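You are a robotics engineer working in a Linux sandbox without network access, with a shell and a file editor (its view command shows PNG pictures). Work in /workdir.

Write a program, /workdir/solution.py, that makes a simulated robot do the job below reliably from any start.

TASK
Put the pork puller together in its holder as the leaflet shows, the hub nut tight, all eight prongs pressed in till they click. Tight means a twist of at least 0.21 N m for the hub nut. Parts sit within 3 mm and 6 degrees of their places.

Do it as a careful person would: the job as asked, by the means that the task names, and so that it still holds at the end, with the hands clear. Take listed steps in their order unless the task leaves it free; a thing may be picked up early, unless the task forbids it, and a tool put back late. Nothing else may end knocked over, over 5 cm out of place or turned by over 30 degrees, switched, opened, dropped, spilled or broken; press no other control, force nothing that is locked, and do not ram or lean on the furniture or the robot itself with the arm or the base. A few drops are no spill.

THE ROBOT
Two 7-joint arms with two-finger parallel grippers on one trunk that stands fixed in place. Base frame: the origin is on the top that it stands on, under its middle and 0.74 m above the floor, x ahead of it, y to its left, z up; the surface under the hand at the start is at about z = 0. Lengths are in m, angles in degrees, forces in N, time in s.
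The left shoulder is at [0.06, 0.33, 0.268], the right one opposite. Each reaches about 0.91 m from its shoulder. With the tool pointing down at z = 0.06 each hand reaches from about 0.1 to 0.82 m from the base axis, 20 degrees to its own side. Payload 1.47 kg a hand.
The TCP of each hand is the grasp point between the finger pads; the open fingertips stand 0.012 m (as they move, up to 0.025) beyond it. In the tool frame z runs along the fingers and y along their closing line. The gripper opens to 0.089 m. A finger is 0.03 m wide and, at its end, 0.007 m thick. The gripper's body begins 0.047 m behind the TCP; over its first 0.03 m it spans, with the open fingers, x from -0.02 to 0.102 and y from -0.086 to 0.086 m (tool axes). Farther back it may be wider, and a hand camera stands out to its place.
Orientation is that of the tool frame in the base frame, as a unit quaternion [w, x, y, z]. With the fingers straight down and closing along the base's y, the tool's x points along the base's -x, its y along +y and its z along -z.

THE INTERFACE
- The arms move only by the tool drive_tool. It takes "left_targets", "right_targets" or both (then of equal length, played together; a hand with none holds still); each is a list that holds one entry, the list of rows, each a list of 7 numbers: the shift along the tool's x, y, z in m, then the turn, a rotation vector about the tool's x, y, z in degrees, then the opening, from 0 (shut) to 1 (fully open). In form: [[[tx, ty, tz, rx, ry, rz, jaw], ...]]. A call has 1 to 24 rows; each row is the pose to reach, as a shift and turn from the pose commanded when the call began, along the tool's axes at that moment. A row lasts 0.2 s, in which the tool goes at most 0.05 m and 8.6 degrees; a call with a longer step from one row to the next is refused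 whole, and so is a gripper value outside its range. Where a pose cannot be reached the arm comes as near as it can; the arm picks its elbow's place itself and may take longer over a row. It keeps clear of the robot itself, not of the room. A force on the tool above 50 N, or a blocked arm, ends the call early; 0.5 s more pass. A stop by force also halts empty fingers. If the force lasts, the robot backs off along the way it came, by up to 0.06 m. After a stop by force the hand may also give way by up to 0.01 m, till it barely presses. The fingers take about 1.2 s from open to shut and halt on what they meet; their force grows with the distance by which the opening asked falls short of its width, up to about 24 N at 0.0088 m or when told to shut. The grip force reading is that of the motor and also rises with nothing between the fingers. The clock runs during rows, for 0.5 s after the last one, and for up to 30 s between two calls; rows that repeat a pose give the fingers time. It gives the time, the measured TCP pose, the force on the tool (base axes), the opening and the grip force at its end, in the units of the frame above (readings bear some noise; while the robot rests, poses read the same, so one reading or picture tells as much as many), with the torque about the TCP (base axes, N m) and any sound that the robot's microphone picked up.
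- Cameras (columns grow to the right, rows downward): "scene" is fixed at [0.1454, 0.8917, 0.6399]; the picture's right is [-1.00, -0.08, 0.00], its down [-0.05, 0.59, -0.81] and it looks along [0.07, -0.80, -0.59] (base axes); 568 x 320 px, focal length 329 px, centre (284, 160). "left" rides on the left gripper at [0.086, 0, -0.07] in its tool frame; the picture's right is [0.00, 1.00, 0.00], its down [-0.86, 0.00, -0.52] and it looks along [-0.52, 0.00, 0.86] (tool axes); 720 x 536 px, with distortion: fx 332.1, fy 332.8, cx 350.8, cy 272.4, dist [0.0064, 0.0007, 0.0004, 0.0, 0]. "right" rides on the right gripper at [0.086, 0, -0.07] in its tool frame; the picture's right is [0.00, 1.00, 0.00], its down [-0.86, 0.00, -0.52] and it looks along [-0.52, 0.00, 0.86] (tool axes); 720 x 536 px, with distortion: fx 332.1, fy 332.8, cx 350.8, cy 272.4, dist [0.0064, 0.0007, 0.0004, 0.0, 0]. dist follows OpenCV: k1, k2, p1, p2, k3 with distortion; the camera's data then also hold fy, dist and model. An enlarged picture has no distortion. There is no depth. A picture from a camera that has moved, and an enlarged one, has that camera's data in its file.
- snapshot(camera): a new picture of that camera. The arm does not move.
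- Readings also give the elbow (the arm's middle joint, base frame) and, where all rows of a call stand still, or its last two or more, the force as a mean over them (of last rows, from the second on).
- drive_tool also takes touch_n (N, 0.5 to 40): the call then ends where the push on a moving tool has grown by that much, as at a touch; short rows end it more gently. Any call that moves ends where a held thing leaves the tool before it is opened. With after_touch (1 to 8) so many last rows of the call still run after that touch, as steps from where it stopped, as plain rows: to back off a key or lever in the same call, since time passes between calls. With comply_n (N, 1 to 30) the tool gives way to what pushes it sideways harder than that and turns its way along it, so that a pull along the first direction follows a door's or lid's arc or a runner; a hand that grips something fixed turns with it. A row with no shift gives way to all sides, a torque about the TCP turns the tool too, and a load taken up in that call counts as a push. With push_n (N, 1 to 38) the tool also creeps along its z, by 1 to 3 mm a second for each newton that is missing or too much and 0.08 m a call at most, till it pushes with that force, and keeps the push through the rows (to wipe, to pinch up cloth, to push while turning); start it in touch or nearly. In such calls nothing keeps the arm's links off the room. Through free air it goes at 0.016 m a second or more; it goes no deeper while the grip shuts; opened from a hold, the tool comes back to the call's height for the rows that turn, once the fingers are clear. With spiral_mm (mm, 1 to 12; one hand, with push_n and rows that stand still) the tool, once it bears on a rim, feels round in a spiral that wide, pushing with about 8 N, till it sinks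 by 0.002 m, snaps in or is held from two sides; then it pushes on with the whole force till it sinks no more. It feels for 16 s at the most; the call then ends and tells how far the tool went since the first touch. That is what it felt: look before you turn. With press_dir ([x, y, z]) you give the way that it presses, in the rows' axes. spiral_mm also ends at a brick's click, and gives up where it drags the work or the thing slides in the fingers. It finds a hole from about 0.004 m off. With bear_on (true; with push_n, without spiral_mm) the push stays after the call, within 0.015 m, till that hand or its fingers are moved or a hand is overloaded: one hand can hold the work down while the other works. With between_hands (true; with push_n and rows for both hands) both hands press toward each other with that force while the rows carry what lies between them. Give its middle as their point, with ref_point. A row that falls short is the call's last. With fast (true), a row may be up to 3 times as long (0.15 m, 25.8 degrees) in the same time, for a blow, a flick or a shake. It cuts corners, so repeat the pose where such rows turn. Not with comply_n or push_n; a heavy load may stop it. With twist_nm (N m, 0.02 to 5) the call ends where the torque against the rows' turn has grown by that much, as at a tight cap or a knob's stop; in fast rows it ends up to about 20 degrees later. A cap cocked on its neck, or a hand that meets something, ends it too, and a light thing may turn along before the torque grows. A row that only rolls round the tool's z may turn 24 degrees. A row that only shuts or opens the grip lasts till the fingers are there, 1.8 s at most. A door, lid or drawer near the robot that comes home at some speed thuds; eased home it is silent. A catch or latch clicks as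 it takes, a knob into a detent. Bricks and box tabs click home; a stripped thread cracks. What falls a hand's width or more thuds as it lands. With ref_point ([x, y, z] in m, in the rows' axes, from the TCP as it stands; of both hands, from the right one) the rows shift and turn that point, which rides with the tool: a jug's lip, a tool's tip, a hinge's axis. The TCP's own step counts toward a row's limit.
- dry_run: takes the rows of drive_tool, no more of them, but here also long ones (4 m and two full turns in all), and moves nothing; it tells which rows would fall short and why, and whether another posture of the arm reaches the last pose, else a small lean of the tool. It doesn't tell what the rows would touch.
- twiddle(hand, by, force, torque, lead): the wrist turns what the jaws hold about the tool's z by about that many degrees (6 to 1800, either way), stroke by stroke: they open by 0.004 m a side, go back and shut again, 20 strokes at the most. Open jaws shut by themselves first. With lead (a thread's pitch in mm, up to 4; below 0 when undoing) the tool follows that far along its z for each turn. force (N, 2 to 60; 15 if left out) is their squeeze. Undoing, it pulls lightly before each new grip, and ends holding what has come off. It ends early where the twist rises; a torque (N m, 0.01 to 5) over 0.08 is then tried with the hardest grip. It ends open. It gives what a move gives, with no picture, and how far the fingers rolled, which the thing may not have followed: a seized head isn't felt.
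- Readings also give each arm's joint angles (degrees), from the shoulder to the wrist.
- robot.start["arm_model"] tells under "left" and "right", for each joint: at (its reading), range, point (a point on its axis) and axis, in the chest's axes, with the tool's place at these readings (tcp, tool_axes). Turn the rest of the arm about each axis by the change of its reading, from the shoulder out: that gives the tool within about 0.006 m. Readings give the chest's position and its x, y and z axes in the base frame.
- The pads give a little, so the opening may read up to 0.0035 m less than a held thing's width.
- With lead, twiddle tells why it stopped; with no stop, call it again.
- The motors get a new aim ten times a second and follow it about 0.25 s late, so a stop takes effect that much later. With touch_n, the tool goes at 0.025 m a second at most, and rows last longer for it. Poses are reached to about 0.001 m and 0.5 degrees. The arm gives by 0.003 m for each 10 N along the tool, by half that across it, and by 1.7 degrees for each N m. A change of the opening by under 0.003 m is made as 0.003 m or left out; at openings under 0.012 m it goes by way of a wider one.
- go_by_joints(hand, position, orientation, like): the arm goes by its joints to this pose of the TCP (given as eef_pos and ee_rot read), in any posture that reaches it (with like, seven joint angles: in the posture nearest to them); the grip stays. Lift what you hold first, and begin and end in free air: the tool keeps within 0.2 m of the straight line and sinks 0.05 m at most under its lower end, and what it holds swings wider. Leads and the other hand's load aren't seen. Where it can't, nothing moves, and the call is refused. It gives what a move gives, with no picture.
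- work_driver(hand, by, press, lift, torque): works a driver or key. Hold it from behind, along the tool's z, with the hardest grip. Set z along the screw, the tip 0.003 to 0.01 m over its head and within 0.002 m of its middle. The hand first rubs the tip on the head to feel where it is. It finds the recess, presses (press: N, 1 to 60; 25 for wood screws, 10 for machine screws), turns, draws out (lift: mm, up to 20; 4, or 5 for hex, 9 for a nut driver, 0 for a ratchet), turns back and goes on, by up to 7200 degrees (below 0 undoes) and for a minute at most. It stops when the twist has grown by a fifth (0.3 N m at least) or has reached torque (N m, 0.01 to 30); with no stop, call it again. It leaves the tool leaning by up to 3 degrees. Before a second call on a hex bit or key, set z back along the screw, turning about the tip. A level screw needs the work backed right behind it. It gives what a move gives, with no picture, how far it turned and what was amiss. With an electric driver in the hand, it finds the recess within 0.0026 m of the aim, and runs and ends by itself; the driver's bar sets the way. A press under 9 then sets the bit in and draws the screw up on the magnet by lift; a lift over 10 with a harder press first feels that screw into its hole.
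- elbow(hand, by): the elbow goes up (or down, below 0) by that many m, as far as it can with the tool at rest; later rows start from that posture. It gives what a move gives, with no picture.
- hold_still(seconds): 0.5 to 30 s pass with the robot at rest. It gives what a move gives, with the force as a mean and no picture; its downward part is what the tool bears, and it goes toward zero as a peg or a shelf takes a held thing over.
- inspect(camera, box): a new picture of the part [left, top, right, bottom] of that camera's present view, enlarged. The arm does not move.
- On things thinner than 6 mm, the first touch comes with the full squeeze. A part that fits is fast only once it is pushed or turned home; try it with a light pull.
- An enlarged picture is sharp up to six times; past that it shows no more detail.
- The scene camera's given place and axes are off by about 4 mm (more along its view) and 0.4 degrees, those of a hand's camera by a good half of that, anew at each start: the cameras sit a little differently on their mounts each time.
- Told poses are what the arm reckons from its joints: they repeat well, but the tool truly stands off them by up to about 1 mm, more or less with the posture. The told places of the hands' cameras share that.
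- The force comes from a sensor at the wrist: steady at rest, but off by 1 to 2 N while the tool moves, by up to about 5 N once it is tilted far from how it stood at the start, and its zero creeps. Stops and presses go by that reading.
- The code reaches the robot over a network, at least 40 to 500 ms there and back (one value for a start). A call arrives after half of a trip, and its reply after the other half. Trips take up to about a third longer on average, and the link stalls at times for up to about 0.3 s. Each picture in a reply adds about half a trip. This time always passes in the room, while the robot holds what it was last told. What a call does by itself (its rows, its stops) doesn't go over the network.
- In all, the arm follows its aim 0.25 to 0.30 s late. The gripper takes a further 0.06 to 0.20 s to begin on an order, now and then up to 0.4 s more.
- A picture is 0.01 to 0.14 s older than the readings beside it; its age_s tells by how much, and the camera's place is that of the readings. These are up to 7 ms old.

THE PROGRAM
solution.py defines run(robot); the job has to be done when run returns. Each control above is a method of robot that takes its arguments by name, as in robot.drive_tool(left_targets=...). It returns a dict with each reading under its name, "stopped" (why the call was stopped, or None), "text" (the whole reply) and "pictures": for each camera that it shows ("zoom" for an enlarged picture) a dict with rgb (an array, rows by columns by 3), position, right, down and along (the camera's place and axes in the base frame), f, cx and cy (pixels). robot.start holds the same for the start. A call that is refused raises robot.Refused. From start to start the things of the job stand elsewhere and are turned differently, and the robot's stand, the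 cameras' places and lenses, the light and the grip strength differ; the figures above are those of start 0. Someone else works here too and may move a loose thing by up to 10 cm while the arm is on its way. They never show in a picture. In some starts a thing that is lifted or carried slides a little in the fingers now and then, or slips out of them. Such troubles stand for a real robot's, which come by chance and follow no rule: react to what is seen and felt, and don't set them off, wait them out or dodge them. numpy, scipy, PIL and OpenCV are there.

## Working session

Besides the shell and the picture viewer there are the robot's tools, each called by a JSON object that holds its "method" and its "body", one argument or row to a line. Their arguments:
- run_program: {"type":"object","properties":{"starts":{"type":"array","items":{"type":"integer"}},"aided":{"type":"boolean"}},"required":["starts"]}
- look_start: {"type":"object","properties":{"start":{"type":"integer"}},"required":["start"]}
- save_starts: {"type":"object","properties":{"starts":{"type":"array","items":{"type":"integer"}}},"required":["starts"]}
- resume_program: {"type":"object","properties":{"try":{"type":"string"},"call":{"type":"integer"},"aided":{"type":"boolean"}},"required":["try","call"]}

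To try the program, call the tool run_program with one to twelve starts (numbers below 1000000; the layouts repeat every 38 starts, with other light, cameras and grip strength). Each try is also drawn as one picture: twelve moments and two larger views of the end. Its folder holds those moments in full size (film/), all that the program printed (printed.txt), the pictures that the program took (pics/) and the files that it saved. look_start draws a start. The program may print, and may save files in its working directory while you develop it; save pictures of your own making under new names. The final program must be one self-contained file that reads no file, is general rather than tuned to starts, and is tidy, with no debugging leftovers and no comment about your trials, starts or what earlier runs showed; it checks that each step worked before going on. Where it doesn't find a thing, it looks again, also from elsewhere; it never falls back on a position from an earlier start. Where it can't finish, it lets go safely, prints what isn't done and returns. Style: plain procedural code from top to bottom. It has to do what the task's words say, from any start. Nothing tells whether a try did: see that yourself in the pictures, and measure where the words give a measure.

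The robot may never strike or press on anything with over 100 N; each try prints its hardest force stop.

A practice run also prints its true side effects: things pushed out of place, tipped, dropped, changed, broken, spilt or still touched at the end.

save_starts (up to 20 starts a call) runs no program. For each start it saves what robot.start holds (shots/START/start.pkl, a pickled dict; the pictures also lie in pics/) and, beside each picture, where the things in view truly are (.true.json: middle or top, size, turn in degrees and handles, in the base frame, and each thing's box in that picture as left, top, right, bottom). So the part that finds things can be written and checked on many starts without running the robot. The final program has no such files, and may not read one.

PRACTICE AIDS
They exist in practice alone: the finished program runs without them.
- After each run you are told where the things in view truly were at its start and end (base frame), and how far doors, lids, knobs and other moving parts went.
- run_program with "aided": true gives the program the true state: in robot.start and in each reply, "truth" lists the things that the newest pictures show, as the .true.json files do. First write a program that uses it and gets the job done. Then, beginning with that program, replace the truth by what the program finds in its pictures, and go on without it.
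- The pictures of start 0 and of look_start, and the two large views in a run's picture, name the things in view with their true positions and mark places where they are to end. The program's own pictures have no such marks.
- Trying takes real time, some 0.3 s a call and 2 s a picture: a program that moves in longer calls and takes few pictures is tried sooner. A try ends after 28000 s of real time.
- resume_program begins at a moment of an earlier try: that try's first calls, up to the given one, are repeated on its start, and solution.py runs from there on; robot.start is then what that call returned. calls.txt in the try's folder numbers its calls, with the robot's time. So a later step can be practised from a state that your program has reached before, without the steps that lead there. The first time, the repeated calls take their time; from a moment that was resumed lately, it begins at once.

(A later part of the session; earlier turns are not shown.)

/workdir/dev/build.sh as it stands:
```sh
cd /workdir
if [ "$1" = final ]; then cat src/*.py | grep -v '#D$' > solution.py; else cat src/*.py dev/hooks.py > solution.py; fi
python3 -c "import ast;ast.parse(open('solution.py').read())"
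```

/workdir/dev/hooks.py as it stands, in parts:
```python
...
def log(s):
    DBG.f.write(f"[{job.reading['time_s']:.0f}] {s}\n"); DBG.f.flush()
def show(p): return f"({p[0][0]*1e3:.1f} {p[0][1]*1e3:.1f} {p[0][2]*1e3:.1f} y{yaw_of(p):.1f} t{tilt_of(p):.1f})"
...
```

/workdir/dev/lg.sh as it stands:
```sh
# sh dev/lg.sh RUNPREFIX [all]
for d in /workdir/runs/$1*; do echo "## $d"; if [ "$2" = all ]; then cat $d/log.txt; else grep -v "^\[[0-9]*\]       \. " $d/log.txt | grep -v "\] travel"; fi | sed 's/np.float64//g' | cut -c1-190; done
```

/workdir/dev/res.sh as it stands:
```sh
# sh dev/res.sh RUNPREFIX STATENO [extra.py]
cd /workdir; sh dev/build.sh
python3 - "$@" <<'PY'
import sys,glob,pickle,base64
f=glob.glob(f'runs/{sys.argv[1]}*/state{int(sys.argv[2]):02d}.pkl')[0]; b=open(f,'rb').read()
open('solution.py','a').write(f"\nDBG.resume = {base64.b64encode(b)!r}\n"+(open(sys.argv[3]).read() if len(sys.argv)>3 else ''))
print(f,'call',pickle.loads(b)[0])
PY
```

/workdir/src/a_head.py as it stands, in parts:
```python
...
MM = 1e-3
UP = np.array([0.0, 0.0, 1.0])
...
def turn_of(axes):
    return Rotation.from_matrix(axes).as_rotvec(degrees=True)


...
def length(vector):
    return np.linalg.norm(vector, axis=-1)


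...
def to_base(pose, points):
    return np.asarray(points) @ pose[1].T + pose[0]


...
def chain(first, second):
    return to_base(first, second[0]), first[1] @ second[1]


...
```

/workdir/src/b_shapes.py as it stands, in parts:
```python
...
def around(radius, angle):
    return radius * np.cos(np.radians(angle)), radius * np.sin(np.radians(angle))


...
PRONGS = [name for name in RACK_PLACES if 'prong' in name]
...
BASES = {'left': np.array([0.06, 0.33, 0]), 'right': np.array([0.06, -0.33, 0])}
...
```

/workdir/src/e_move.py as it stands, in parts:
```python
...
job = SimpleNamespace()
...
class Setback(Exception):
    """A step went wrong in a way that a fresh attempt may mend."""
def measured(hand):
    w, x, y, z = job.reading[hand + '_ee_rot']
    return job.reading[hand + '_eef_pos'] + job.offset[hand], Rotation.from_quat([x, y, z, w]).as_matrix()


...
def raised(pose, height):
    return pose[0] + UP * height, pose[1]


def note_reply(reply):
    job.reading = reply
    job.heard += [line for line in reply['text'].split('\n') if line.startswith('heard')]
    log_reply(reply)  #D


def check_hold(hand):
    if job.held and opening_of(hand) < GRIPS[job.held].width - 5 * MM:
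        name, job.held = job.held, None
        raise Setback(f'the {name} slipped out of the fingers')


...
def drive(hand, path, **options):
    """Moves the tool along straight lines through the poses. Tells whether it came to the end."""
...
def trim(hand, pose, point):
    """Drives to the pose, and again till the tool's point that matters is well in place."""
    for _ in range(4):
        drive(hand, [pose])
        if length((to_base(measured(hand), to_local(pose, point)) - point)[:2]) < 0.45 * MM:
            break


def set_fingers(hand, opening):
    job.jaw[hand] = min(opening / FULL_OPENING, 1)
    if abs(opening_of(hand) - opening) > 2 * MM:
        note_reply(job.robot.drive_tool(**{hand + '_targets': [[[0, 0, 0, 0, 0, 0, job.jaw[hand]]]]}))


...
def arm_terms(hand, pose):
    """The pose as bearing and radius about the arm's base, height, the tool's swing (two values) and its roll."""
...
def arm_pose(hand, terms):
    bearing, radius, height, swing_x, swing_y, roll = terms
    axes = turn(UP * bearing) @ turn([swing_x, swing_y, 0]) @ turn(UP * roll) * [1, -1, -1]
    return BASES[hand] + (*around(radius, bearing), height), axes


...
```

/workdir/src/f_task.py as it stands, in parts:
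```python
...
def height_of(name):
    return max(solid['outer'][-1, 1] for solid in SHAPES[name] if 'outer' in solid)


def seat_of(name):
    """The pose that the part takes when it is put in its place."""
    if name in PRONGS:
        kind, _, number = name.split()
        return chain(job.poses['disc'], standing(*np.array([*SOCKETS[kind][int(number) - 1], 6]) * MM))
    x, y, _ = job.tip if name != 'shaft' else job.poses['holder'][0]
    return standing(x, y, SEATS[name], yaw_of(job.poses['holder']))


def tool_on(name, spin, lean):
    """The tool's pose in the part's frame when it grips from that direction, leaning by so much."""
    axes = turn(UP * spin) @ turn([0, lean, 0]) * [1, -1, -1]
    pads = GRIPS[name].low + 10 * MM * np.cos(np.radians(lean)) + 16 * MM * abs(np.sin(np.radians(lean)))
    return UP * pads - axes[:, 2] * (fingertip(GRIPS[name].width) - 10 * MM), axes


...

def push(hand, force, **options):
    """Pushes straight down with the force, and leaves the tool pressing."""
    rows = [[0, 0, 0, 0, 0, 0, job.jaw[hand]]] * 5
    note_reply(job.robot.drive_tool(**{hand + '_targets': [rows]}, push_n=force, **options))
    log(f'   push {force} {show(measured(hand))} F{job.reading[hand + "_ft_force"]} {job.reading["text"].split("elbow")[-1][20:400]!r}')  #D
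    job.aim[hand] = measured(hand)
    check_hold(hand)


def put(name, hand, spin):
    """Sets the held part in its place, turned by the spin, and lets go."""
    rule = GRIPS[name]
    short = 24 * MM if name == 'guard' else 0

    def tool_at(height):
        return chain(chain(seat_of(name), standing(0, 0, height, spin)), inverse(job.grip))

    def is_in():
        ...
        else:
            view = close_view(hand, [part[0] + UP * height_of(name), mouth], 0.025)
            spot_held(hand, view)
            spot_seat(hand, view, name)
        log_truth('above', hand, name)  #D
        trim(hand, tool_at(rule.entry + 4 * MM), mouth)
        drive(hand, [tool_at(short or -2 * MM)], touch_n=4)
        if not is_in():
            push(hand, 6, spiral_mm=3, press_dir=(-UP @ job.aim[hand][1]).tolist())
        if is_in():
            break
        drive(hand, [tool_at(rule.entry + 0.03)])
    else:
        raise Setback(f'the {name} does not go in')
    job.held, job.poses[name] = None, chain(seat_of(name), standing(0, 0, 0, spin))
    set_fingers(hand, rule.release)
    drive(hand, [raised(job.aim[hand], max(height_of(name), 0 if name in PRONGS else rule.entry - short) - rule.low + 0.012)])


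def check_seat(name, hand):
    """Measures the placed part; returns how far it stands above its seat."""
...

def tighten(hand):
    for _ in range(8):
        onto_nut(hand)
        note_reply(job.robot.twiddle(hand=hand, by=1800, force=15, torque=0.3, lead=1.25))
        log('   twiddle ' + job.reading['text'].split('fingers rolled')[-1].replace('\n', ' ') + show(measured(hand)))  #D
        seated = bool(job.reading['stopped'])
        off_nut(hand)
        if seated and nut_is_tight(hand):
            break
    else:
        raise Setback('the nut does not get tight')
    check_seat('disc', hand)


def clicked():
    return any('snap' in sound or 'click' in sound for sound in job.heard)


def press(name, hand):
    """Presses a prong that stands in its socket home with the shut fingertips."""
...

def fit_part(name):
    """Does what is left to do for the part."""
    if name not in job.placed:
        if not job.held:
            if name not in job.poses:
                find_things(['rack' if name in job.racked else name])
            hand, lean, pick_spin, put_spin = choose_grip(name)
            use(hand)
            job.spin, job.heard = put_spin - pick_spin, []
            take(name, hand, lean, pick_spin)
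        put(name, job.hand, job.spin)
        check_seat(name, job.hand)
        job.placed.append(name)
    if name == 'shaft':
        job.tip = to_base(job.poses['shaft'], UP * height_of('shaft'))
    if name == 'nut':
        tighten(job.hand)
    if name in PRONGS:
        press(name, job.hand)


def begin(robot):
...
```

```bash
cd /workdir; sh dev/lg.sh 019 all | cut -c1-230 | head -70
```

```text
## /workdir/runs/019_start6
[518] === short prong 3 state01 call 242
[518] plan short prong 3 ((20.491119037473975), 'right', 0, 225, 45)
[518] travel left to [0.36 0.63 0.37] top 0.370 slack 30.0
[521]       . l n2 (357.1 626.4 369.9 y44.8 t179.6) err [ 0.12 -0.54 -0.1 ] [ 0.27  0.24 -0.23] F[ 0.  -0.2  0. ] o42.5 J[-44 -10   0 105   0  85   0] 
[522] travel right to [ 0.33 -0.32  0.11] top 0.248 slack 2.0
[527]       . r n19 (327.4 -320.3 109.4 y120.2 t179.6) err [-1.72 -1.97  1.42] [-0.24  0.27 -0.29] F[-0.7 -0.2  0.2] o31.9 J[  13  -30  -12  165   -9   45 -111] 
[527]    fit#1 v1 rack+ (373.2 -269.0 0.0 y-104.5 t0.0) moved [0.31 0.28 0.  ] q0.69
[527]    fit#2 v1 short prong 3 (329.2 -318.2 14.9 y-104.5 t0.1) moved [-0.05  0.12 -0.07] q0.77
[529]       . r n1 (328.5 -319.4 108.3 y120.3 t179.6) err [-0.78 -1.07  0.32] [-0.24  0.27 -0.21] F[-0.7 -0.1  0.3] o31.9 J[  13  -30  -12  165   -9   44 -111] 
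[530]       . r n1 (328.9 -318.0 108.2 y120.3 t179.6) err [-0.38  0.33  0.22] [-0.24  0.27 -0.21] F[-0.6 -0.3  0.1] o31.9 J[  13  -30  -12  165   -9   44 -110] 
[531]       . r n1 (328.7 -318.1 108.1 y120.8 t179.7) err [-0.58  0.23  0.12] [-0.01 -0.26  0.3 ] F[-0.6 -0.3  0.2] o31.9 J[  13  -30  -12  166   -9   44 -111] 
[533]       . r n2 (329.0 -318.8 60.3 y120.8 t179.7) err [-0.28 -0.47  0.32] [-0.01 -0.26  0.3 ] F[-0.8 -0.2  0.5] o31.9 J[  14  -20  -14  168   -9   30 -111] 
[533]    fit#3 v2 rack+ (373.3 -269.2 0.0 y-104.6 t0.0) moved [ 0.08 -0.21  0.  ] q0.54
[533]    fit#4 v2 short prong 3 (329.3 -318.4 14.9 y-104.6 t0.1) moved [-0.03  0.15 -0.13] q0.66
[535]    truth gripped short prong 3: mine-true [ 1.11 -0.66 -0.  ] yaw -104.6/-104.0 tilt 0.0/0
[536]       . r n1 (329.6 -318.8 90.9 y120.8 t179.7) err [ 0.46 -0.24  0.76] [0.22 0.27 0.21] F[-0.7 -0.1  0. ] o12.4 J[  14  -26  -13  166   -9   39 -111] 
[536] travel right to [ 0.24 -0.08  0.22] top 0.224 slack 2.0
[542]       . r n24 (268.0 -102.6 219.4 y55.0 t179.5) err [ 0.99  0.32 -0.1 ] [-0.23  0.04  0.13] F[-0.7 -0.3  0.2] o12.4 J[ 16 -35  27 146  16  67 -22] 
[543]       . r n3 (243.5 -76.9 223.5 y45.4 t179.7) err [ 0.22 -0.2  -0.14] [ 0.31  0.17 -0.1 ] F[-0.4 -0.2  0.2] o12.4 J[ 16 -37  32 145  20  68 -10] 
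[544]    fit#5 v3 short prong 3 (245.0 -77.3 177.2 y-179.9 t0.3) moved [ 1.27 -0.49 -1.27] q0.59
[544]    slide [0.55 1.23 1.27] [-0.02 -0.01 -0.  ] q0.59
[544]    fit#6 v3 disc (271.1 -49.6 131.2 y0.4 t0.0) moved [ 0.37 -0.44 -0.93] q0.65
[544]    truth above short prong 3: mine-true [ 0.15 -0.4  -1.77] yaw -179.9/-180.0 tilt 0.3/0
[546]       . r n1 (242.6 -76.6 198.2 y45.4 t179.5) err [0.28 0.25 0.29] [-0.24 -0.07 -0.31] F[-0.6 -0.2  0.3] o12.4 J[ 34 -30  18 149  10  61   0] 
[547]       . r n1 (242.6 -77.0 191.9 y45.4 t179.6) err [ 0.29 -0.16  9.99] [-0.13 -0.02 -0.31] F[-0.7 -0.3  0. ] o12.4 J[ 34 -30  18 149  10  60   0] STOP
[547]    depth 2.0 of 10.0
[554]    ! stopped in row 5 (right hand): it sank and bears again, or is held from two sides; the commanded pose is now the measured one
[554]    push 6 (240.7 -78.2 184.0 y45.4 t179.6) F[-0.7, 0.0, 1.4] "0.5462]\nright joints allow a turn about the tool's z of: [220.0, -240.0]\nthe right tool went since the first touch: [-0.
[554]    depth 9.9 of 10.0
[556]       . r n2 (240.4 -78.1 232.0 y45.4 t179.8) err [-0.3  0.1  0. ] [ 0.15 -0.06  0.  ] F[-0.8  0.1  0.2] o22.0 J[ 34 -33  17 145   9  67   0] 
[556]    fit#7 v4 short prong 3 (243.4 -76.8 138.6 y-179.6 t0.1) moved [-0.31  0.58  1.38] q0.75
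[556]    truth placed short prong 3: mine-true [ 0.73 -0.38 -1.76] yaw -179.6/-180.0 tilt 0.0/0
[559]       . r n1 (243.3 -78.2 226.2 y45.4 t179.8) err [ 0.43  0.4  -0.04] [0.21 0.09 0.  ] F[-0.9 -0.1  0.3] o0.0 J[ 34 -33  16 146  10  66   0] 
[560]       . r n1 (242.9 -78.9 226.2 y45.4 t179.7) err [ 0.03 -0.3  -0.04] [-0.32 -0.13  0.  ] F[-0.7  0.3  0.1] o0.0 J[ 34 -33  17 146   9  66   0] 
[561]       . r n1 (243.0 -78.3 219.3 y45.4 t179.7) err [0.13 0.3  2.06] [-0.17 -0.19  0.  ] F[-0.7  0.   1.5] o0.0 J[ 34 -32  17 146   9  65   0] STOP
[561]    touch [0.13 0.3  1.06]
[562]    push 14 (243.9 -77.0 217.7 y45.5 t179.4) F[-2.0, -1.6, 14.2] " 0.5418]\nright joints allow a turn about the tool's z of: [220.0, -250.0]\nchest position: [-0.0, -0.0001, 0.2679]\nch
[562]    press 14 [ 1.03  1.6  -0.54] []
[564]    push 20 (244.5 -76.0 217.7 y45.5 t179.3) F[-3.1, -2.2, 20.0] " 0.5418]\nright joints allow a turn about the tool's z of: [220.0, -250.0]\nchest position: [-0.0, -0.0001, 0.2679]\nch
[564]    press 20 [ 1.63  2.6  -0.54] []
[566]    push 26 (245.2 -74.8 217.7 y45.6 t179.0) F[-3.9, -3.1, 27.2] " 0.5418]\nright joints allow a turn about the tool's z of: [220.0, -250.0]\nchest position: [-0.0001, -0.0001, 0.2679]\
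[566]    press 26 [ 2.33  3.8  -0.54] []
[567]    push 32 (246.0 -74.7 217.7 y45.5 t178.8) F[-5.0, -3.5, 32.2] " 0.5418]\nright joints allow a turn about the tool's z of: [220.0, -240.0]\nchest position: [-0.0001, -0.0001, 0.2679]\
[567]    press 32 [ 3.13  3.9  -0.54] []
[569]    push 38 (246.4 -73.6 217.9 y45.6 t178.6) F[-5.4, -5.1, 37.4] "0.542]\nright joints allow a turn about the tool's z of: [220.0, -240.0]\nchest position: [-0.0001, -0.0001, 0.2679]\nc
[569]    press 38 [ 3.53  5.   -0.34] []
[570]       . r n2 (242.9 -78.0 241.6 y45.5 t179.9) err [ -3.5  -4.4 -21. ] [-1.08  0.79 -0.11] F[-0.8  0.   0.3] o0.0 J[ 34 -33  16 143   9  68   0] 
[570] SETBACK the short prong 3 did not click
[571]       . r n2 (243.5 -77.6 301.7 y45.4 t179.9) err [0.6 0.4 0.1] [ 0.   -0.   -0.11] F[-0.6  0.   0. ] o0.0 J[ 33 -34  15 134   8  79   0] 
[571] === short prong 3 state02 call 274
[572]       . r n2 (242.7 -78.3 226.0 y45.5 t179.9) err [-0.17  0.3  -0.24] [-0.04  0.11  0.11] F[-0.5  0.1  0. ] o0.0 J[ 34 -33  17 145  10  66   0] 
[573]       . r n1 (243.4 -78.4 219.2 y45.5 t180.0) err [0.53 0.2  1.96] [ 0.   -0.    0.11] F[-0.8  0.   1.8] o0.0 J[ 34 -32  17 146  10  65   0] STOP
[573]    touch [0.53 0.2  0.96]
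[575]    push 14 (244.4 -76.9 217.5 y45.5 t179.4) F[-2.3, -1.6, 14.3] "0.542]\nright joints allow a turn about the tool's z of: [220.0, -250.0]\nchest position: [-0.0, -0.0001, 0.2679]\nches
[575]    press 14 [ 1.53  1.7  -0.74] []
[577]    push 20 (245.2 -76.2 217.7 y45.5 t179.3) F[-3.3, -2.1, 20.0] "0.5419]\nright joints allow a turn about the tool's z of: [220.0, -250.0]\nchest position: [-0.0, -0.0001, 0.2679]\nche
[577]    press 20 [ 2.33  2.4  -0.54] []
[578]    push 26 (245.6 -75.4 217.7 y45.5 t179.1) F[-3.8, -2.7, 25.5] "0.5419]\nright joints allow a turn about the tool's z of: [220.0, -250.0]\nchest position: [-0.0, -0.0001, 0.2679]\nche
[578]    press 26 [ 2.73  3.2  -0.54] []
[580]    push 32 (245.8 -75.0 217.7 y45.5 t178.8) F[-4.5, -3.7, 32.2] "0.542]\nright joints allow a turn about the tool's z of: [220.0, -240.0]\nchest position: [-0.0001, -0.0001, 0.2679]\nc
[580]    press 32 [ 2.93  3.6  -0.54] []
[582]    push 38 (247.2 -73.9 217.7 y45.5 t178.6) F[-5.3, -4.2, 37.2] " 0.542]\nright joints allow a turn about the tool's z of: [220.0, -240.0]\nchest position: [-0.0001, -0.0001, 0.2679]\n
[582]    press 38 [ 4.33  4.7  -0.54] []
[583]       . r n2 (243.8 -78.5 241.5 y45.4 t180.0) err [ -3.4  -4.6 -20.9] [-1.12  0.9  -0.15] F[-0.5 -0.1  0.2] o0.0 J[ 34 -33  16 143   9  68   0] 
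[583] SETBACK the short prong 3 did not click
[584]       . r n2 (244.3 -78.5 301.6 y45.5 t179.9) err [0.5 0.  0.1] [ 0.04 -0.11  0.15] F[-0.6  0.   0.2] o0.0 J[ 33 -34  15 134   8  79   0] 
[584] === short prong 3 state03 call 283
[585]       . r n2 (242.9 -77.7 226.3 y45.5 t179.9) err [0.03 0.9  0.06] [-0.04  0.11 -0.  ] F[-0.9  0.   0.4] o0.0 J[ 34 -32  17 145  10  66   0] 
[586]       . r n1 (243.0 -78.1 226.2 y45.5 t180.0) err [ 0.13  0.5  -0.04] [ 0. -0.  0.] F[-0.8 -0.1  0.3] o0.0 J[ 34 -33  17 145  10  66   0] 
```

```bash
cd /workdir; sed -n '255,280p' runs/019_start6/calls.txt; cat > /tmp/x.py <<'E'
def st(tag, hand, goal):
    log(f'   {tag} d{(measured(hand)[0] - goal[0]) / MM} tw{turn_of(measured(hand)[1] @ goal[1].T)} F{np.array(job.reading[hand+"_ft_force"])} T{np.array(job.reading[hand+"_wrist_torque"])} {job.heard}')
def _run(robot):
    begin(robot); name='short prong 3'; hand='right'
    top = to_base(job.poses[name], UP * height_of(name))
    axes = arm_pose(hand, arm_terms(hand, measured(hand)) * [1, 1, 1, 0, 0, 1])[1]
    goal = top + 0.025 * UP - axes[:,1]*0.004, axes
    set_fingers(hand, 0)
    trim(hand, raised(goal, 0.008), top + 0.008 * UP)
    drive(hand, [raised(goal, -0.001)], touch_n=3); st('touch',hand,goal)
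    for force in (8,14,20,26):
        push(hand,force); st(f'push {force}',hand,goal)
        if clicked(): break
    drive(hand, [raised(goal, 0.03)])
    print(job.reading['text'])
E
sh dev/res.sh 019 2 /tmp/x.py
```

```text
255 543.2 s drive_tool
256 544.5 s elbow
257 544.6 s inspect
258 545.8 s drive_tool
259 547.1 s drive_tool
260 553.9 s drive_tool
261 555.2 s drive_tool
262 556.2 s drive_tool
263 556.3 s inspect
264 557.8 s drive_tool
265 558.6 s drive_tool
266 559.5 s drive_tool
267 560.7 s drive_tool
268 562.4 s drive_tool
269 564.0 s drive_tool
270 565.7 s drive_tool
271 567.3 s drive_tool
272 569.0 s drive_tool
273 570.0 s drive_tool
274 571.1 s drive_tool
275 572.1 s drive_tool
276 573.4 s drive_tool
277 575.1 s drive_tool
278 576.7 s drive_tool
279 578.4 s drive_tool
280 580.0 s drive_tool
runs/019_start6/state02.pkl call 274
```

{"method": "resume_program", "body": {
  "try": "019_start6",
  "call": 274,
  "aided": true
}}

```text
start 6: the program ran to its end; ended at 581 s after 7 calls; force stops 0; side effects: none; picture: runs/020_start6/film.png
truly, at the start (base frame, m): drive shaft middle [0.398, -0.17, 0.092], turned -105.0 degrees; splash guard middle [0.173, 0.14, 0.011], turned -92.0 degrees; spacer sleeve middle [0.428, -0.044, 0.018], turned 128.0 degrees; prong disc middle [0.316, 0.335, 0.012], turned -69.0 degrees; hub nut middle [0.43, 0.151, 0.009], turned -149.0 degrees; long prong middle [0.411, -0.24, 0.054], turned -105.0 degrees; long prong middle [0.399, -0.287, 0.054], turned -105.0 degrees; long prong middle [0.386, -0.333, 0.054], turned -105.0 degrees; long prong middle [0.374, -0.379, 0.054], turned -105.0 degrees; short prong middle [0.353, -0.225, 0.043], turned -105.0 degrees; short prong middle [0.341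, -0.271, 0.043], turned -105.0 degrees; short prong middle [0.328, -0.318, 0.043], turned -105.0 degrees; short prong middle [0.316, -0.364, 0.043], turned -105.0 degrees; drying rack middle [0.372, -0.269, 0.022], turned -105.0 degrees; leaflet middle [0.612, -0.005, 0.133], turned -97.0 degrees
truly, at the end (base frame, m): drive shaft middle [0.27, -0.05, 0.094], turned -90.0 degrees; splash guard middle [0.27, -0.05, 0.085], turned -59.0 degrees; prong disc middle [0.271, -0.05, 0.144], turned -90.0 degrees; hub nut middle [0.27, -0.05, 0.165], turned 161.0 degrees; long prong middle [0.41, -0.24, 0.054], turned -104.0 degrees; long prong middle [0.398, -0.287, 0.054], turned -104.0 degrees; long prong middle [0.386, -0.333, 0.054], turned -104.0 degrees; long prong middle [0.374, -0.38, 0.054], turned -104.0 degrees; short prong middle [0.298, -0.022, 0.166], turned -92.0 degrees; short prong middle [0.243, -0.022, 0.166], turned -88.0 degrees; short prong middle [0.243, -0.077, 0.167], turned 179.0 degrees; short prong middle [0.316, -0.365, 0.043], turned -104.0 degrees; drying rack middle [0.372, -0.269, 0.022], turned -104.0 degrees; leaflet middle [0.612, -0.005, 0.133], turned -97.0 degrees
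time_s: 580.9
left_eef_pos: [0.3585, 0.6275, 0.3699]
left_ee_rot: [-0.002, 0.924, 0.382, -0.001]
left_ft_force: [-0.2, -0.2, 0.0]
left_wrist_torque: [0.02, -0.04, 0.01]
left_opening: 0.0425
left_grip_force: 0.1
left_joint angles: [-44.0, -10.6, -0.7, 105.0, -0.4, 85.6, 0.3]
left_elbow: [0.0579, 0.3289, 0.566]
right_eef_pos: [0.2391, -0.0781, 0.2335]
right_ee_rot: [0.001, 0.922, 0.386, -0.004]
right_ft_force: [-0.7, -0.2, -0.1]
right_wrist_torque: [0.03, -0.11, 0.01]
right_opening: 0.0
right_grip_force: 22.5
right_joint angles: [34.5, -33.4, 17.1, 144.8, 10.2, 68.2, -0.4]
right_elbow: [-0.047, -0.385, 0.5403]
right joints allow a turn about the tool's z of: [220.0, -260.0]
chest position: [-0.0, -0.0001, 0.2679]
chest axes: [[1.0, 0.0, 0.0], [0.0, 1.0, 0.0], [0.0, 0.0, 1.0]]
```

```bash
cd /workdir; sh dev/lg.sh 020 all | grep -v "push [0-9]* (" | cut -c1-230 | head -70; sh dev/lg.sh 018 all | grep -B12 -A3 "press 8"
```

```text
## /workdir/runs/020_start6
[572]       . r n2 (241.0 -74.4 225.5 y45.5 t179.9) err [ 0.1   0.18 -0.74] [-0.04  0.11  0.11] F[-0.4 -0.1  0.3] o0.0 J[ 34 -32  17 145  10  66   0] 
[573]       . r n1 (241.1 -74.6 219.2 y45.5 t179.9) err [ 0.2  -0.02  1.96] [-0.04  0.11  0.11] F[-0.5  0.   1. ] o0.0 J[ 34 -32  17 146  10  65   0] STOP
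[573]    touch d[ 0.2  -0.02  0.96] tw[-0.04  0.11  0.11] F[-0.5  0.   1. ] T[ 0.01 -0.1   0.  ] []
[575]    push 8 d[ 1.2   0.58 -0.14] tw[ 0.13 -0.32  0.11] F[-1.  -0.7  8.6] T[-0.05 -0.1  -0.01] []
[577]    push 14 d[ 1.5   2.18 -0.54] tw[ 0.28 -0.38  0.11] F[-0.9 -1.  14. ] T[-0.06 -0.1   0.  ] []
[578]    push 20 d[ 2.    2.38 -0.94] tw[ 0.33 -0.48  0.11] F[-1.6 -1.3 19.5] T[-0.11 -0.07  0.01] []
[580]    push 26 d[ 2.4   3.28 -1.24] tw[ 0.48 -0.55  0.11] F[-2.9 -3.4 25.4] T[-0.14  0.01 -0.02] []
[581]       . r n1 (239.1 -78.1 233.5 y45.4 t179.5) err [ -1.8   -3.52 -14.74] [-0.28  0.38  0.  ] F[-0.7 -0.2 -0.1] o0.0 J[ 34 -33  17 144  10  68   0] 
[581] end real 12s cpu 1s
[464]    slide [-0.12  1.12  0.41] [ 0.24 -0.34 -0.  ] q0.62
[464]    fit#46 v44 disc (270.9 -49.1 132.1 y-2.6 t0.1) moved [-0.2   0.37  0.13] q0.73
[464]    truth above short prong 1: mine-true [ 0.26  0.19 -1.01] yaw -90.1/-90.0 tilt 0.5/0
[465]       . r n1 (298.7 -22.4 196.0 y42.5 t179.8) err [-0.31 -0.26 -0.22] [-0.13  0.07 -0.07] F[-0.6  0.   0.4] o12.4 J[  9 -17  40 136  13  57  -1] 
[466]       . r n1 (298.7 -22.3 196.5 y42.6 t179.7) err [-0.31 -0.16  0.28] [-0.09 -0.04  0.03] F[-0.7 -0.1  0.3] o12.4 J[  9 -17  40 136  13  58  -1] 
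[468]       . r n1 (298.6 -21.2 183.6 y42.6 t179.7) err [-0.39  0.92  3.38] [-0.09 -0.04  0.03] F[-0.3  0.   1.6] o12.4 J[  9 -16  41 137  12  55   0] STOP
[468]    depth 8.6 of 10.0
[470]       . r n2 (299.2 -22.1 231.1 y42.6 t179.6) err [ 0.6 -0.9 -0.5] [0.11 0.04 0.  ] F[-0.6  0.   0.1] o22.0 J[ 10 -20  38 132  13  64  -1] 
[470]    fit#47 v45 short prong 1 (299.4 -22.3 138.7 y-92.6 t0.0) moved [-0.3   0.53  1.58] q0.74
[470]    truth placed short prong 1: mine-true [ 0.73  0.11 -1.88] yaw -92.6/-92.0 tilt 0.1/0
[472]       . r n1 (297.3 -20.1 226.6 y42.6 t179.8) err [ 0.36 -0.03  0.49] [-0.15  0.07 -0.  ] F[-0.7  0.   0.2] o0.0 J[ 10 -19  39 132  13  63  -1] 
[474]       . r n1 (297.3 -19.4 219.2 y42.6 t179.6) err [0.36 0.67 2.09] [-0.21 -0.08 -0.  ] F[-0.4  0.   1.4] o0.0 J[ 10 -19  39 133  13  62  -1] STOP
[475]    press 8 [ 2.26  0.97 -0.01] [-0.1, 0.3, 8.3] []
[477]    ! heard: snap
[477]    press 14 [ 3.06  2.57 -1.31] [0.2, 1.0, 13.2] ['heard: snap']
[478]       . r n1 (294.2 -23.4 231.5 y42.7 t179.5) err [-2.74 -3.33  1.39] [0.11 0.66 0.15] F[-0.7 -0.3  0.3] o0.0 J[ 10 -20  37 132  14  64  -2] 
--
[502]    truth above short prong 2: mine-true [ 0.47  0.53 -0.32] yaw -92.7/-93.0 tilt 0.4/0
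[504]       . r n1 (243.6 -22.6 195.5 y135.1 t179.4) err [ 0.79 -0.1  -0.72] [-0.08  0.08  0.11] F[-0.7 -0.3  0.3] o12.4 J[ 33 -21  23 141  10  58 -84] 
[504]       . r n1 (243.7 -22.7 195.8 y135.1 t179.4) err [ 0.89 -0.2  -0.42] [-0.08  0.08  0.11] F[-0.7  0.   0.4] o12.4 J[ 33 -21  23 141  10  58 -84] 
[505]       . r n1 (242.0 -22.0 196.7 y135.1 t179.4) err [-0.81  0.5   0.48] [-0.08  0.08  0.11] F[-0.6  0.   0.2] o12.4 J[ 34 -21  23 141  10  58 -84] 
[506]       . r n1 (243.6 -22.5 196.8 y135.1 t179.4) err [0.79 0.   0.58] [-0.08  0.08  0.11] F[-0.5 -0.2  0.3] o12.4 J[ 33 -21  23 141  10  58 -84] 
[508]       . r n1 (242.9 -22.5 183.4 y135.1 t179.4) err [0.12 0.01 3.18] [-0.08  0.08  0.11] F[-0.8 -0.1  1.6] o12.4 J[ 33 -20  23 143  10  56 -84] STOP
[508]    depth 8.8 of 10.0
[510]       . r n2 (242.5 -22.7 231.8 y134.6 t179.6) err [-0.4 -0.2  0.4] [ 0.18 -0.45 -0.47] F[-0.5 -0.2  0.3] o22.0 J[ 34 -24  22 138  10  64 -84] 
[510]    fit#55 v50 short prong 2 (242.5 -22.0 138.8 y-89.8 t0.1) moved [-0.54 -0.34  1.58] q0.78
[510]    truth placed short prong 2: mine-true [ 1.16  0.34 -1.8 ] yaw -89.8/-89.0 tilt 0.1/0
[512]       . r n1 (240.8 -24.6 225.8 y134.6 t179.7) err [ 0.39  0.03 -0.39] [-0.11  0.04  0.  ] F[-0.6 -0.2  0.2] o0.0 J[ 34 -24  22 139  10  63 -84] 
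[514]       . r n1 (240.3 -24.0 219.2 y134.6 t179.7) err [-0.11  0.63  2.01] [-0.11  0.04  0.  ] F[-0.7 -0.2  1.5] o0.0 J[ 34 -23  22 139  10  62 -84] STOP
[515]    press 8 [0.49 1.53 0.11] [-1.2, 0.6, 7.9] []
[517]    ! heard: snap
[517]    press 14 [ 0.79  2.43 -1.19] [-2.6, 0.4, 13.7] ['heard: snap']
[518]       . r n1 (239.1 -27.1 231.0 y134.6 t179.3) err [-1.31 -2.47  0.81] [-0.8   0.46  0.  ] F[-0.6 -0.4  0.1] o0.0 J[ 34 -24  22 138  10  65 -84] 
```

```bash
cd /workdir; grep -l "snap" runs/0*/printed.txt runs/0*/log.txt 2>/dev/null; cat > /tmp/x.py <<'E'
def st(tag, hand, goal):
    log(f'   {tag} d{(measured(hand)[0] - goal[0]) / MM} tw{turn_of(measured(hand)[1] @ goal[1].T)} F{np.array(job.reading[hand+"_ft_force"])} T{np.array(job.reading[hand+"_wrist_torque"])} {job.heard}')
def _run(robot):
    begin(robot); name='short prong 3'; hand='right'
    pose=job.poses[name]
    goal = chain(raised(pose,0.0015), tool_on(name,225,0))
    set_fingers(hand, 0.022)
    trim(hand, raised(goal, 0.05), pose[0]+0.05*UP)
    check_seat(name,hand)
    robot.snapshot(camera=hand)
    drive(hand, [goal], touch_n=3); st('down',hand,goal)
    set_fingers(hand, 0); st('shut',hand,goal)
    push(hand,14); st('push',hand,goal)
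    for k in range(8):
        if clicked(): break
        rows=[[0,0,0,0,0,-3*j,0] for j in range(1,6)]
        note_reply(robot.drive_tool(right_targets=[rows],push_n=14)); st(f'turn {k}',hand,goal)
    job.aim[hand]=measured(hand)
    set_fingers(hand, 0.022)
    drive(hand, [raised(job.aim[hand], 0.06)])
    check_seat(name,hand)
E
sh dev/res.sh 019 2 /tmp/x.py
```

```text
runs/009_start0/printed.txt
runs/018_start6/log.txt
runs/019_start6/state02.pkl call 274
```

{"method": "resume_program", "body": {
  "try": "019_start6",
  "call": 274,
  "aided": true
}}

```text
start 6: the program ran to its end; ended at 584 s after 12 calls; force stops 0; side effects: none; picture: runs/021_start6/film.png
truly, at the start (base frame, m): drive shaft middle [0.398, -0.17, 0.092], turned -105.0 degrees; splash guard middle [0.173, 0.14, 0.011], turned -92.0 degrees; spacer sleeve middle [0.428, -0.044, 0.018], turned 128.0 degrees; prong disc middle [0.316, 0.335, 0.012], turned -69.0 degrees; hub nut middle [0.43, 0.151, 0.009], turned -149.0 degrees; long prong middle [0.411, -0.24, 0.054], turned -105.0 degrees; long prong middle [0.399, -0.287, 0.054], turned -105.0 degrees; long prong middle [0.386, -0.333, 0.054], turned -105.0 degrees; long prong middle [0.374, -0.379, 0.054], turned -105.0 degrees; short prong middle [0.353, -0.225, 0.043], turned -105.0 degrees; short prong middle [0.341, -0.271, 0.043], turned -105.0 degrees; short prong middle [0.328, -0.318, 0.043], turned -105.0 degrees; short prong middle [0.316, -0.364, 0.043], turned -105.0 degrees; drying rack middle [0.372, -0.269, 0.022], turned -105.0 degrees; leaflet middle [0.612, -0.005, 0.133], turned -97.0 degrees
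truly, at the end (base frame, m): drive shaft middle [0.27, -0.05, 0.094], turned -90.0 degrees; splash guard middle [0.27, -0.05, 0.085], turned -59.0 degrees; spacer sleeve middle [0.27, -0.049, 0.114], turned 143.0 degrees; prong disc middle [0.271, -0.049, 0.144], turned -90.0 degrees; hub nut middle [0.27, -0.05, 0.165], turned 161.0 degrees; long prong middle [0.41, -0.24, 0.054], turned -104.0 degrees; long prong middle [0.398, -0.287, 0.054], turned -104.0 degrees; long prong middle [0.386, -0.333, 0.054], turned -104.0 degrees; long prong middle [0.374, -0.38, 0.054], turned -104.0 degrees; short prong middle [0.298, -0.022, 0.166], turned -92.0 degrees; short prong middle [0.243, -0.022, 0.166], turned -88.0 degrees; short prong middle [0.243, -0.077, 0.166], turned 179.0 degrees; short prong middle [0.316, -0.365, 0.043], turned -104.0 degrees; drying rack middle [0.372, -0.269, 0.022], turned -104.0 degrees; leaflet middle [0.612, -0.005, 0.133], turned -97.0 degrees
```

```bash
cd /workdir; sh dev/lg.sh 021 all | grep -v "push [0-9]* (" | cut -c1-230 | head -70; grep -B12 -A6 snap runs/009_start0/printed.txt | cut -c1-200
```

```text
## /workdir/runs/021_start6
[573]       . r n2 (244.1 -77.7 232.8 y45.5 t179.9) err [ 0.36 -0.32 -0.92] [-0.05  0.07  0.16] F[-0.6  0.   0. ] o22.0 J[ 34 -33  16 144   9  67   0] 
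[574]       . r n1 (244.0 -77.7 234.2 y45.4 t179.9) err [ 0.26 -0.32  0.48] [ 0.04 -0.14  0.01] F[-0.5  0.2  0.3] o22.0 J[ 34 -33  16 144   9  67   0] 
[575]       . r n1 (244.0 -77.7 234.1 y45.4 t180.0) err [ 0.26 -0.32  0.38] [-0.01 -0.04  0.01] F[-0.7 -0.1  0.1] o22.0 J[ 34 -33  16 144   9  67   0] 
[575]    fit#1 v1 short prong 3 (243.7 -77.0 138.3 y-179.6 t0.0) moved [0.01 0.34 1.09] q0.73
[575]    truth placed short prong 3: mine-true [ 0.73 -0.38 -1.76] yaw -179.6/179.0 tilt 0.0/0
[578]       . r n2 (243.7 -77.3 183.3 y45.5 t180.0) err [-0.04  0.08 -0.42] [-0.01 -0.04  0.16] F[-0.7 -0.2  0.3] o22.0 J[ 34 -29  18 151  10  58   0] 
[578]    down d[-0.04  0.08 -0.42] tw[-0.01 -0.04  0.16] F[-0.7 -0.2  0.3] T[ 0.03 -0.11  0.  ] []
[580]    shut d[ 0.06  0.08 -0.42] tw[-0.01 -0.04  0.01] F[-1.  -0.1  0.2] T[ 0.05 -0.14  0.01] []
[581]    ! heard: snap
[581]    push d[ 0.06  1.28 -1.52] tw[ 0.19 -0.21  0.16] F[-4.3 -3.1 12.2] T[-0.08 -0.04  0.  ] ['heard: snap']
[584]       . r n2 (243.7 -76.3 236.0 y45.4 t179.7) err [-0.1 -0.2 -6.2] [ 0.    0.   -0.15] F[-0.4 -0.1  0.1] o22.0 J[ 34 -33  17 144  10  67   0] 
[584]    fit#2 v2 short prong 3 (243.6 -77.0 137.6 y-179.6 t0.1) moved [-0.08  0.34  0.33] q0.75
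[584]    truth placed short prong 3: mine-true [ 0.73 -0.38 -0.76] yaw -179.6/179.0 tilt 0.0/0
[584] end real 12s cpu 1s
go left [0.25 0.6  0.33] [0.2497 0.6002 0.3299] [-55. -29.   0. 127.   0.  82.   0.] [-54.7, -28.9, -0.3, 127.3, 0.1, 81.7, -0.1] None 248.1
go right [ 0.2585 -0.183   0.22  ] [ 0.2584 -0.1823  0.22  ] [ 37. -47.   0. 156.   0.  71.  52.] [34.8, -46.9, 1.7, 156.1, 1.1, 70.6, 50.7] None 250.6
right to [ 0.2585 -0.183   0.116 ] at [ 0.2579 -0.1837  0.1158] stop None t 251.8 [-0.1, 0.2, -0.2] 0.0264
right to [ 0.2585 -0.183   0.056 ] at [ 0.2592 -0.1826  0.0565] stop None t 252.9 [-0.3, 0.5, 0.0] 0.0264
   | right_eef_pos: [0.2592, -0.1827, 0.0564] ; right_ft_force: [-0.4, 0.3, 0.1] ; right_wrist_torque: [-0.1, -0.05, 0.0] ; right_opening: 0.0124 ; right_grip_force: 24.0 ; right joints allow a turn a
right to [ 0.2592 -0.1827  0.2464] at [ 0.2584 -0.1827  0.2458] stop None t 256.0 [-0.3, -0.1, -0.4] 0.0124
go right [0.2951 0.0772 0.217 ] [0.295  0.0775 0.2174] [ 60.   1.   0. 118.   0.  61.  12.] [56.4, 0.7, 3.7, 117.9, -0.4, 61.3, 12.4] None 257.8
right to [0.2951 0.0772 0.179 ] at [0.2951 0.0766 0.1786] stop None t 258.8 [-0.2, 0.7, -0.1] 0.0124
right to [0.2951 0.0772 0.142 ] at [0.2956 0.0776 0.1659] stop stopped in row 6 (right hand): the force on the tool changed by as much as was asked; the commanded pose now lies on the row's line, as f
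   | right_eef_pos: [0.2956, 0.0776, 0.1659] ; right_ft_force: [-0.2, 0.6, 0.1] ; right_wrist_torque: [-0.08, -0.04, -0.01] ; right_opening: 0.0124 ; right_grip_force: 24.0 ; right joints allow a turn
   | right_eef_pos: [0.2969, 0.08, 0.1558] ; right_ft_force: [1.8, 2.4, 10.8] ; right_wrist_torque: [-0.03, -0.09, -0.01] ; right_opening: 0.0124 ; right_grip_force: 24.1 ; right joints allow a turn a
   | right_eef_pos: [0.2986, 0.0822, 0.1479] ; right_ft_force: [0.6, -1.2, 24.7] ; right_wrist_torque: [-0.21, -0.02, 0.06] ; right_opening: 0.0124 ; right_grip_force: 24.0 ; right joints allow a turn
   | right_eef_pos: [0.2981, 0.0814, 0.1486] ; right_ft_force: [-0.5, 0.5, 0.0] ; right_wrist_torque: [-0.08, -0.08, -0.01] ; right_opening: 0.0272 ; right_grip_force: 0.0 ; right joints allow a turn 
right to [0.2981 0.0814 0.2286] at [0.2955 0.0783 0.212 ] stop None t 269.1 [-0.2, 0.3, 0.1] 0.0272
go right [ 0.2461 -0.2294  0.22  ] [ 0.2462 -0.2296  0.22  ] [ 28. -57.   0. 160.   0.  76.  43.] [29.0, -56.7, -0.4, 160.5, -0.5, 76.1, 43.9] None 271.1
right to [ 0.2461 -0.2294  0.116 ] at [ 0.2455 -0.2296  0.1168] stop None t 272.3 [0.2, -0.1, 0.3] 0.0272
right to [ 0.2461 -0.2294  0.056 ] at [ 0.2457 -0.2291  0.0557] stop None t 273.4 [-0.3, 0.3, 0.3] 0.0272
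   | right_eef_pos: [0.2457, -0.2291, 0.0556] ; right_ft_force: [-0.7, 0.1, 0.3] ; right_wrist_torque: [-0.05, -0.1, -0.01] ; right_opening: 0.0124 ; right_grip_force: 23.7 ; right joints allow a turn
```

```bash
cd /workdir; cat > /tmp/x.py <<'E'
def st(tag, hand, goal):
    log(f'   {tag} d{(measured(hand)[0] - goal[0]) / MM} tw{turn_of(measured(hand)[1] @ goal[1].T)} F{np.array(job.reading[hand+"_ft_force"])} T{np.array(job.reading[hand+"_wrist_torque"])} {job.heard}')
def _run(robot):
    begin(robot); name='short prong 3'; hand='right'
    top = to_base(job.poses[name], UP * height_of(name))
    axes = arm_pose(hand, arm_terms(hand, measured(hand)) * [1, 1, 1, 0, 0, 1])[1]
    goal = top + 0.025 * UP, axes
    inward=(BASES[hand]-top)*[1,1,0]; inward/=length(inward); side=np.cross(UP,inward)
    set_fingers(hand, 0)
    trim(hand, raised(goal, 0.008), top + 0.008 * UP)
    drive(hand, [raised(goal, -0.001)], touch_n=3); st('touch',hand,goal)
    def go(d,force):
        rows=[[*((d*k/4)@axes),0,0,0,0] for k in (1,2,3,4,4)]
        note_reply(robot.drive_tool(right_targets=[rows],push_n=force)); st(f'go {d*1e3} {force}',hand,goal)
    go(inward*0.0028,16)
    for d in (inward*0.0015,inward*0.0015,inward*0.0015,-inward*0.003,side*0.002,-side*0.004):
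        if clicked(): break
        go(d,16)
    job.aim[hand]=measured(hand)
    drive(hand, [raised(goal, 0.03)])
E
sh dev/res.sh 019 2 /tmp/x.py
```

```text
runs/019_start6/state02.pkl call 274
```

{"method": "resume_program", "body": {
  "try": "019_start6",
  "call": 274
}}

```text
start 6: the program ran to its end; ended at 578 s after 5 calls; force stops 0; side effects: none; picture: runs/022_start6/film.png
truly, at the start (base frame, m): drive shaft middle [0.398, -0.17, 0.092], turned -105.0 degrees; splash guard middle [0.173, 0.14, 0.011], turned -92.0 degrees; spacer sleeve middle [0.428, -0.044, 0.018], turned 128.0 degrees; prong disc middle [0.316, 0.335, 0.012], turned -69.0 degrees; hub nut middle [0.43, 0.151, 0.009], turned -149.0 degrees; long prong middle [0.411, -0.24, 0.054], turned -105.0 degrees; long prong middle [0.399, -0.287, 0.054], turned -105.0 degrees; long prong middle [0.386, -0.333, 0.054], turned -105.0 degrees; long prong middle [0.374, -0.379, 0.054], turned -105.0 degrees; short prong middle [0.353, -0.225, 0.043], turned -105.0 degrees; short prong middle [0.341, -0.271, 0.043], turned -105.0 degrees; short prong middle [0.328, -0.318, 0.043], turned -105.0 degrees; short prong middle [0.316, -0.364, 0.043], turned -105.0 degrees; drying rack middle [0.372, -0.269, 0.022], turned -105.0 degrees; leaflet middle [0.612, -0.005, 0.133], turned -97.0 degrees
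truly, at the end (base frame, m): drive shaft middle [0.27, -0.05, 0.094], turned -90.0 degrees; splash guard middle [0.27, -0.05, 0.085], turned -59.0 degrees; spacer sleeve middle [0.27, -0.049, 0.114], turned 143.0 degrees; prong disc middle [0.271, -0.049, 0.144], turned -90.0 degrees; hub nut middle [0.27, -0.05, 0.165], turned 161.0 degrees; long prong middle [0.41, -0.24, 0.054], turned -104.0 degrees; long prong middle [0.398, -0.287, 0.054], turned -104.0 degrees; long prong middle [0.386, -0.333, 0.054], turned -104.0 degrees; long prong middle [0.374, -0.38, 0.054], turned -104.0 degrees; short prong middle [0.298, -0.022, 0.166], turned -92.0 degrees; short prong middle [0.243, -0.022, 0.166], turned -88.0 degrees; short prong middle [0.243, -0.077, 0.166], turned 179.0 degrees; short prong middle [0.316, -0.365, 0.043], turned -104.0 degrees; drying rack middle [0.372, -0.269, 0.022], turned -104.0 degrees; leaflet middle [0.612, -0.005, 0.133], turned -97.0 degrees
```

```bash
cd /workdir; sh dev/lg.sh 022 all | grep -v "push [0-9]* (" | cut -c1-230 | head -70
```

```text
## /workdir/runs/022_start6
[572]       . r n2 (243.4 -77.3 225.8 y45.5 t179.9) err [-0.35  0.08 -0.44] [-0.04  0.11  0.11] F[-0.4  0.1  0.2] o0.0 J[ 34 -32  17 145  10  66   0] 
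[573]       . r n1 (244.6 -77.6 219.1 y45.5 t180.0) err [ 0.85 -0.22  1.86] [ 0.   -0.    0.11] F[-0.6  0.   1.3] o0.0 J[ 34 -32  17 146  10  64   0] STOP
[573]    touch d[ 0.85 -0.22  0.86] tw[0.   0.   0.11] F[-0.6  0.   1.3] T[ 0.   -0.09  0.  ] []
[575]    go [-1.65 -2.26 -0.  ] 16 d[ 0.55 -0.12 -0.74] tw[ 0.54 -0.4   0.11] F[-1.4 -0.5 15.5] T[ 0.03 -0.06  0.  ] []
[577]    ! heard: snap
[577]    go [-0.88 -1.21 -0.  ] 16 d[-0.35 -1.42 -1.34] tw[ 0.49 -0.29  0.11] F[-2.7 -0.6 15. ] T[-0.03 -0.03 -0.01] ['heard: snap']
[578]       . r n1 (242.0 -79.6 239.2 y45.2 t179.4) err [-1.75 -2.22 -9.04] [-0.6   0.25 -0.26] F[-0.7 -0.1  0.1] o0.0 J[ 34 -33  17 143   9  69   0] 
[578] end real 7s cpu 0s
```

```bash
cd /workdir
python3 - <<'E'
p='src/f_task.py'; s=open(p).read()
a=s.index("def push(hand"); b=s.index("def put(")
s=s[:a]+'''def push(hand, force, shifts=np.zeros((5, 3)), **options):
    """Pushes straight down with the force while the tool goes through the shifts."""
    axes = job.aim[hand][1]
    rows = [[*np.round(shift @ axes, 6).tolist(), 0, 0, 0, job.jaw[hand]] for shift in shifts]
    note_reply(job.robot.drive_tool(**{hand + '_targets': [rows]}, push_n=force, press_dir=(-UP @ axes).tolist(), **options))
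    log(f'   push {force} {show(measured(hand))} F{job.reading[hand + "_ft_force"]} {job.heard}')  #D
    job.aim[hand] = measured(hand)
    check_hold(hand)


def clicked():
    return any('snap' in sound or 'click' in sound for sound in job.heard)


def press_home(hand, forces):
    """Presses on a prong, harder and harder and rocking it a little, till it clicks; then eases off.

    Under load the arm bends away from its base, so it is led toward the base by as much.
    """
    inward = (BASES[hand] - job.aim[hand][0]) * [1, 1, 0]
    lead = 0.17 * MM * np.outer([0.25, 0.5, 0.75, 1, 1], inward / length(inward))
    loops = [(*around(1.2 * MM * (1 + k // 8), 45 * k), 0) for k in range(16)] + [(0, 0, 0)] * 2
    last = 0
    for force in forces:
        if not clicked():
            push(hand, force, lead * (force - last))
            last = force
        if not clicked():
            push(hand, force, np.array(loops))
    push(hand, 1, -lead * last)


'''+s[b:]
s=s.replace("push(hand, 6, spiral_mm=3, press_dir=(-UP @ job.aim[hand][1]).tolist())","push(hand, 6, spiral_mm=3)")
s=s.replace('''        raise Setback(f'the {name} does not go in')
''','''        raise Setback(f'the {name} does not go in')
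    if name in PRONGS:
        press_home(hand, [15])
    elif job.reading[hand + '_ft_force'][2] > 4:
        push(hand, 1)
''')
a=s.index("def clicked():", s.index("def tighten")); b=s.index("def fit_part")
s=s[:a]+'''def press_tip(name, hand):
    """Presses a prong that stands in its socket home with the shut fingertips."""
    top = to_base(job.poses[name], UP * height_of(name))
    goal = top + 0.025 * UP, arm_pose(hand, arm_terms(hand, measured(hand)) * [1, 1, 1, 0, 0, 1])[1]
    set_fingers(hand, 0)
    trim(hand, raised(goal, 0.008), top + 0.008 * UP)
    drive(hand, [raised(goal, -0.001)], touch_n=3)
    press_home(hand, [18, 26, 34])
    drive(hand, [raised(job.aim[hand], 0.02)])
    if not clicked():
        raise Setback(f'the {name} did not click')


'''+s[b:]
s=s.replace('''    if name in PRONGS:
        press(name, job.hand)''','''    if name in PRONGS and not clicked():
        press_tip(name, job.hand)''')
open(p,'w').write(s)
E
cat > /tmp/x.py <<'E'
_b2=begin
def begin(robot):
    _b2(robot); job.placed=list(job.done)
E
sh dev/res.sh 018 8 /tmp/x.py
```

```text
runs/018_start6/state08.pkl call 242
```

{"method": "resume_program", "body": {
  "try": "018_start6",
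  "call": 242,
  "aided": true
}}

```text
start 6: the program ran to its end; ended at 747 s after 142 calls; force stops 0; side effects: none; picture: runs/023_start6/film.png
truly, at the start (base frame, m): drive shaft middle [0.398, -0.17, 0.092], turned -105.0 degrees; splash guard middle [0.173, 0.14, 0.011], turned -92.0 degrees; spacer sleeve middle [0.428, -0.044, 0.018], turned 128.0 degrees; prong disc middle [0.316, 0.335, 0.012], turned -69.0 degrees; hub nut middle [0.43, 0.151, 0.009], turned -149.0 degrees; long prong middle [0.411, -0.24, 0.054], turned -105.0 degrees; long prong middle [0.399, -0.287, 0.054], turned -105.0 degrees; long prong middle [0.386, -0.333, 0.054], turned -105.0 degrees; long prong middle [0.374, -0.379, 0.054], turned -105.0 degrees; short prong middle [0.353, -0.225, 0.043], turned -105.0 degrees; short prong middle [0.341, -0.271, 0.043], turned -105.0 degrees; short prong middle [0.328, -0.318, 0.043], turned -105.0 degrees; short prong middle [0.316, -0.364, 0.043], turned -105.0 degrees; drying rack middle [0.372, -0.269, 0.022], turned -105.0 degrees; leaflet middle [0.612, -0.005, 0.133], turned -97.0 degrees
truly, at the end (base frame, m): drive shaft middle [0.27, -0.05, 0.094], turned -90.0 degrees; splash guard middle [0.269, -0.05, 0.085], turned -59.0 degrees; spacer sleeve middle [0.27, -0.05, 0.114], turned 142.0 degrees; prong disc middle [0.27, -0.05, 0.144], turned -90.0 degrees; hub nut middle [0.27, -0.05, 0.165], turned 161.0 degrees; long prong middle [0.326, -0.049, 0.177], turned -120.0 degrees; long prong middle [0.27, 0.006, 0.177], turned -120.0 degrees; long prong middle [0.214, -0.05, 0.177], turned -121.0 degrees; long prong middle [0.27, -0.106, 0.177], turned -45.0 degrees; short prong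 middle [0.298, -0.022, 0.166], turned -92.0 degrees; short prong middle [0.243, -0.022, 0.166], turned -89.0 degrees; short prong middle [0.243, -0.077, 0.166], turned -179.0 degrees; short prong middle [0.298, -0.077, 0.166], turned 90.0 degrees
```

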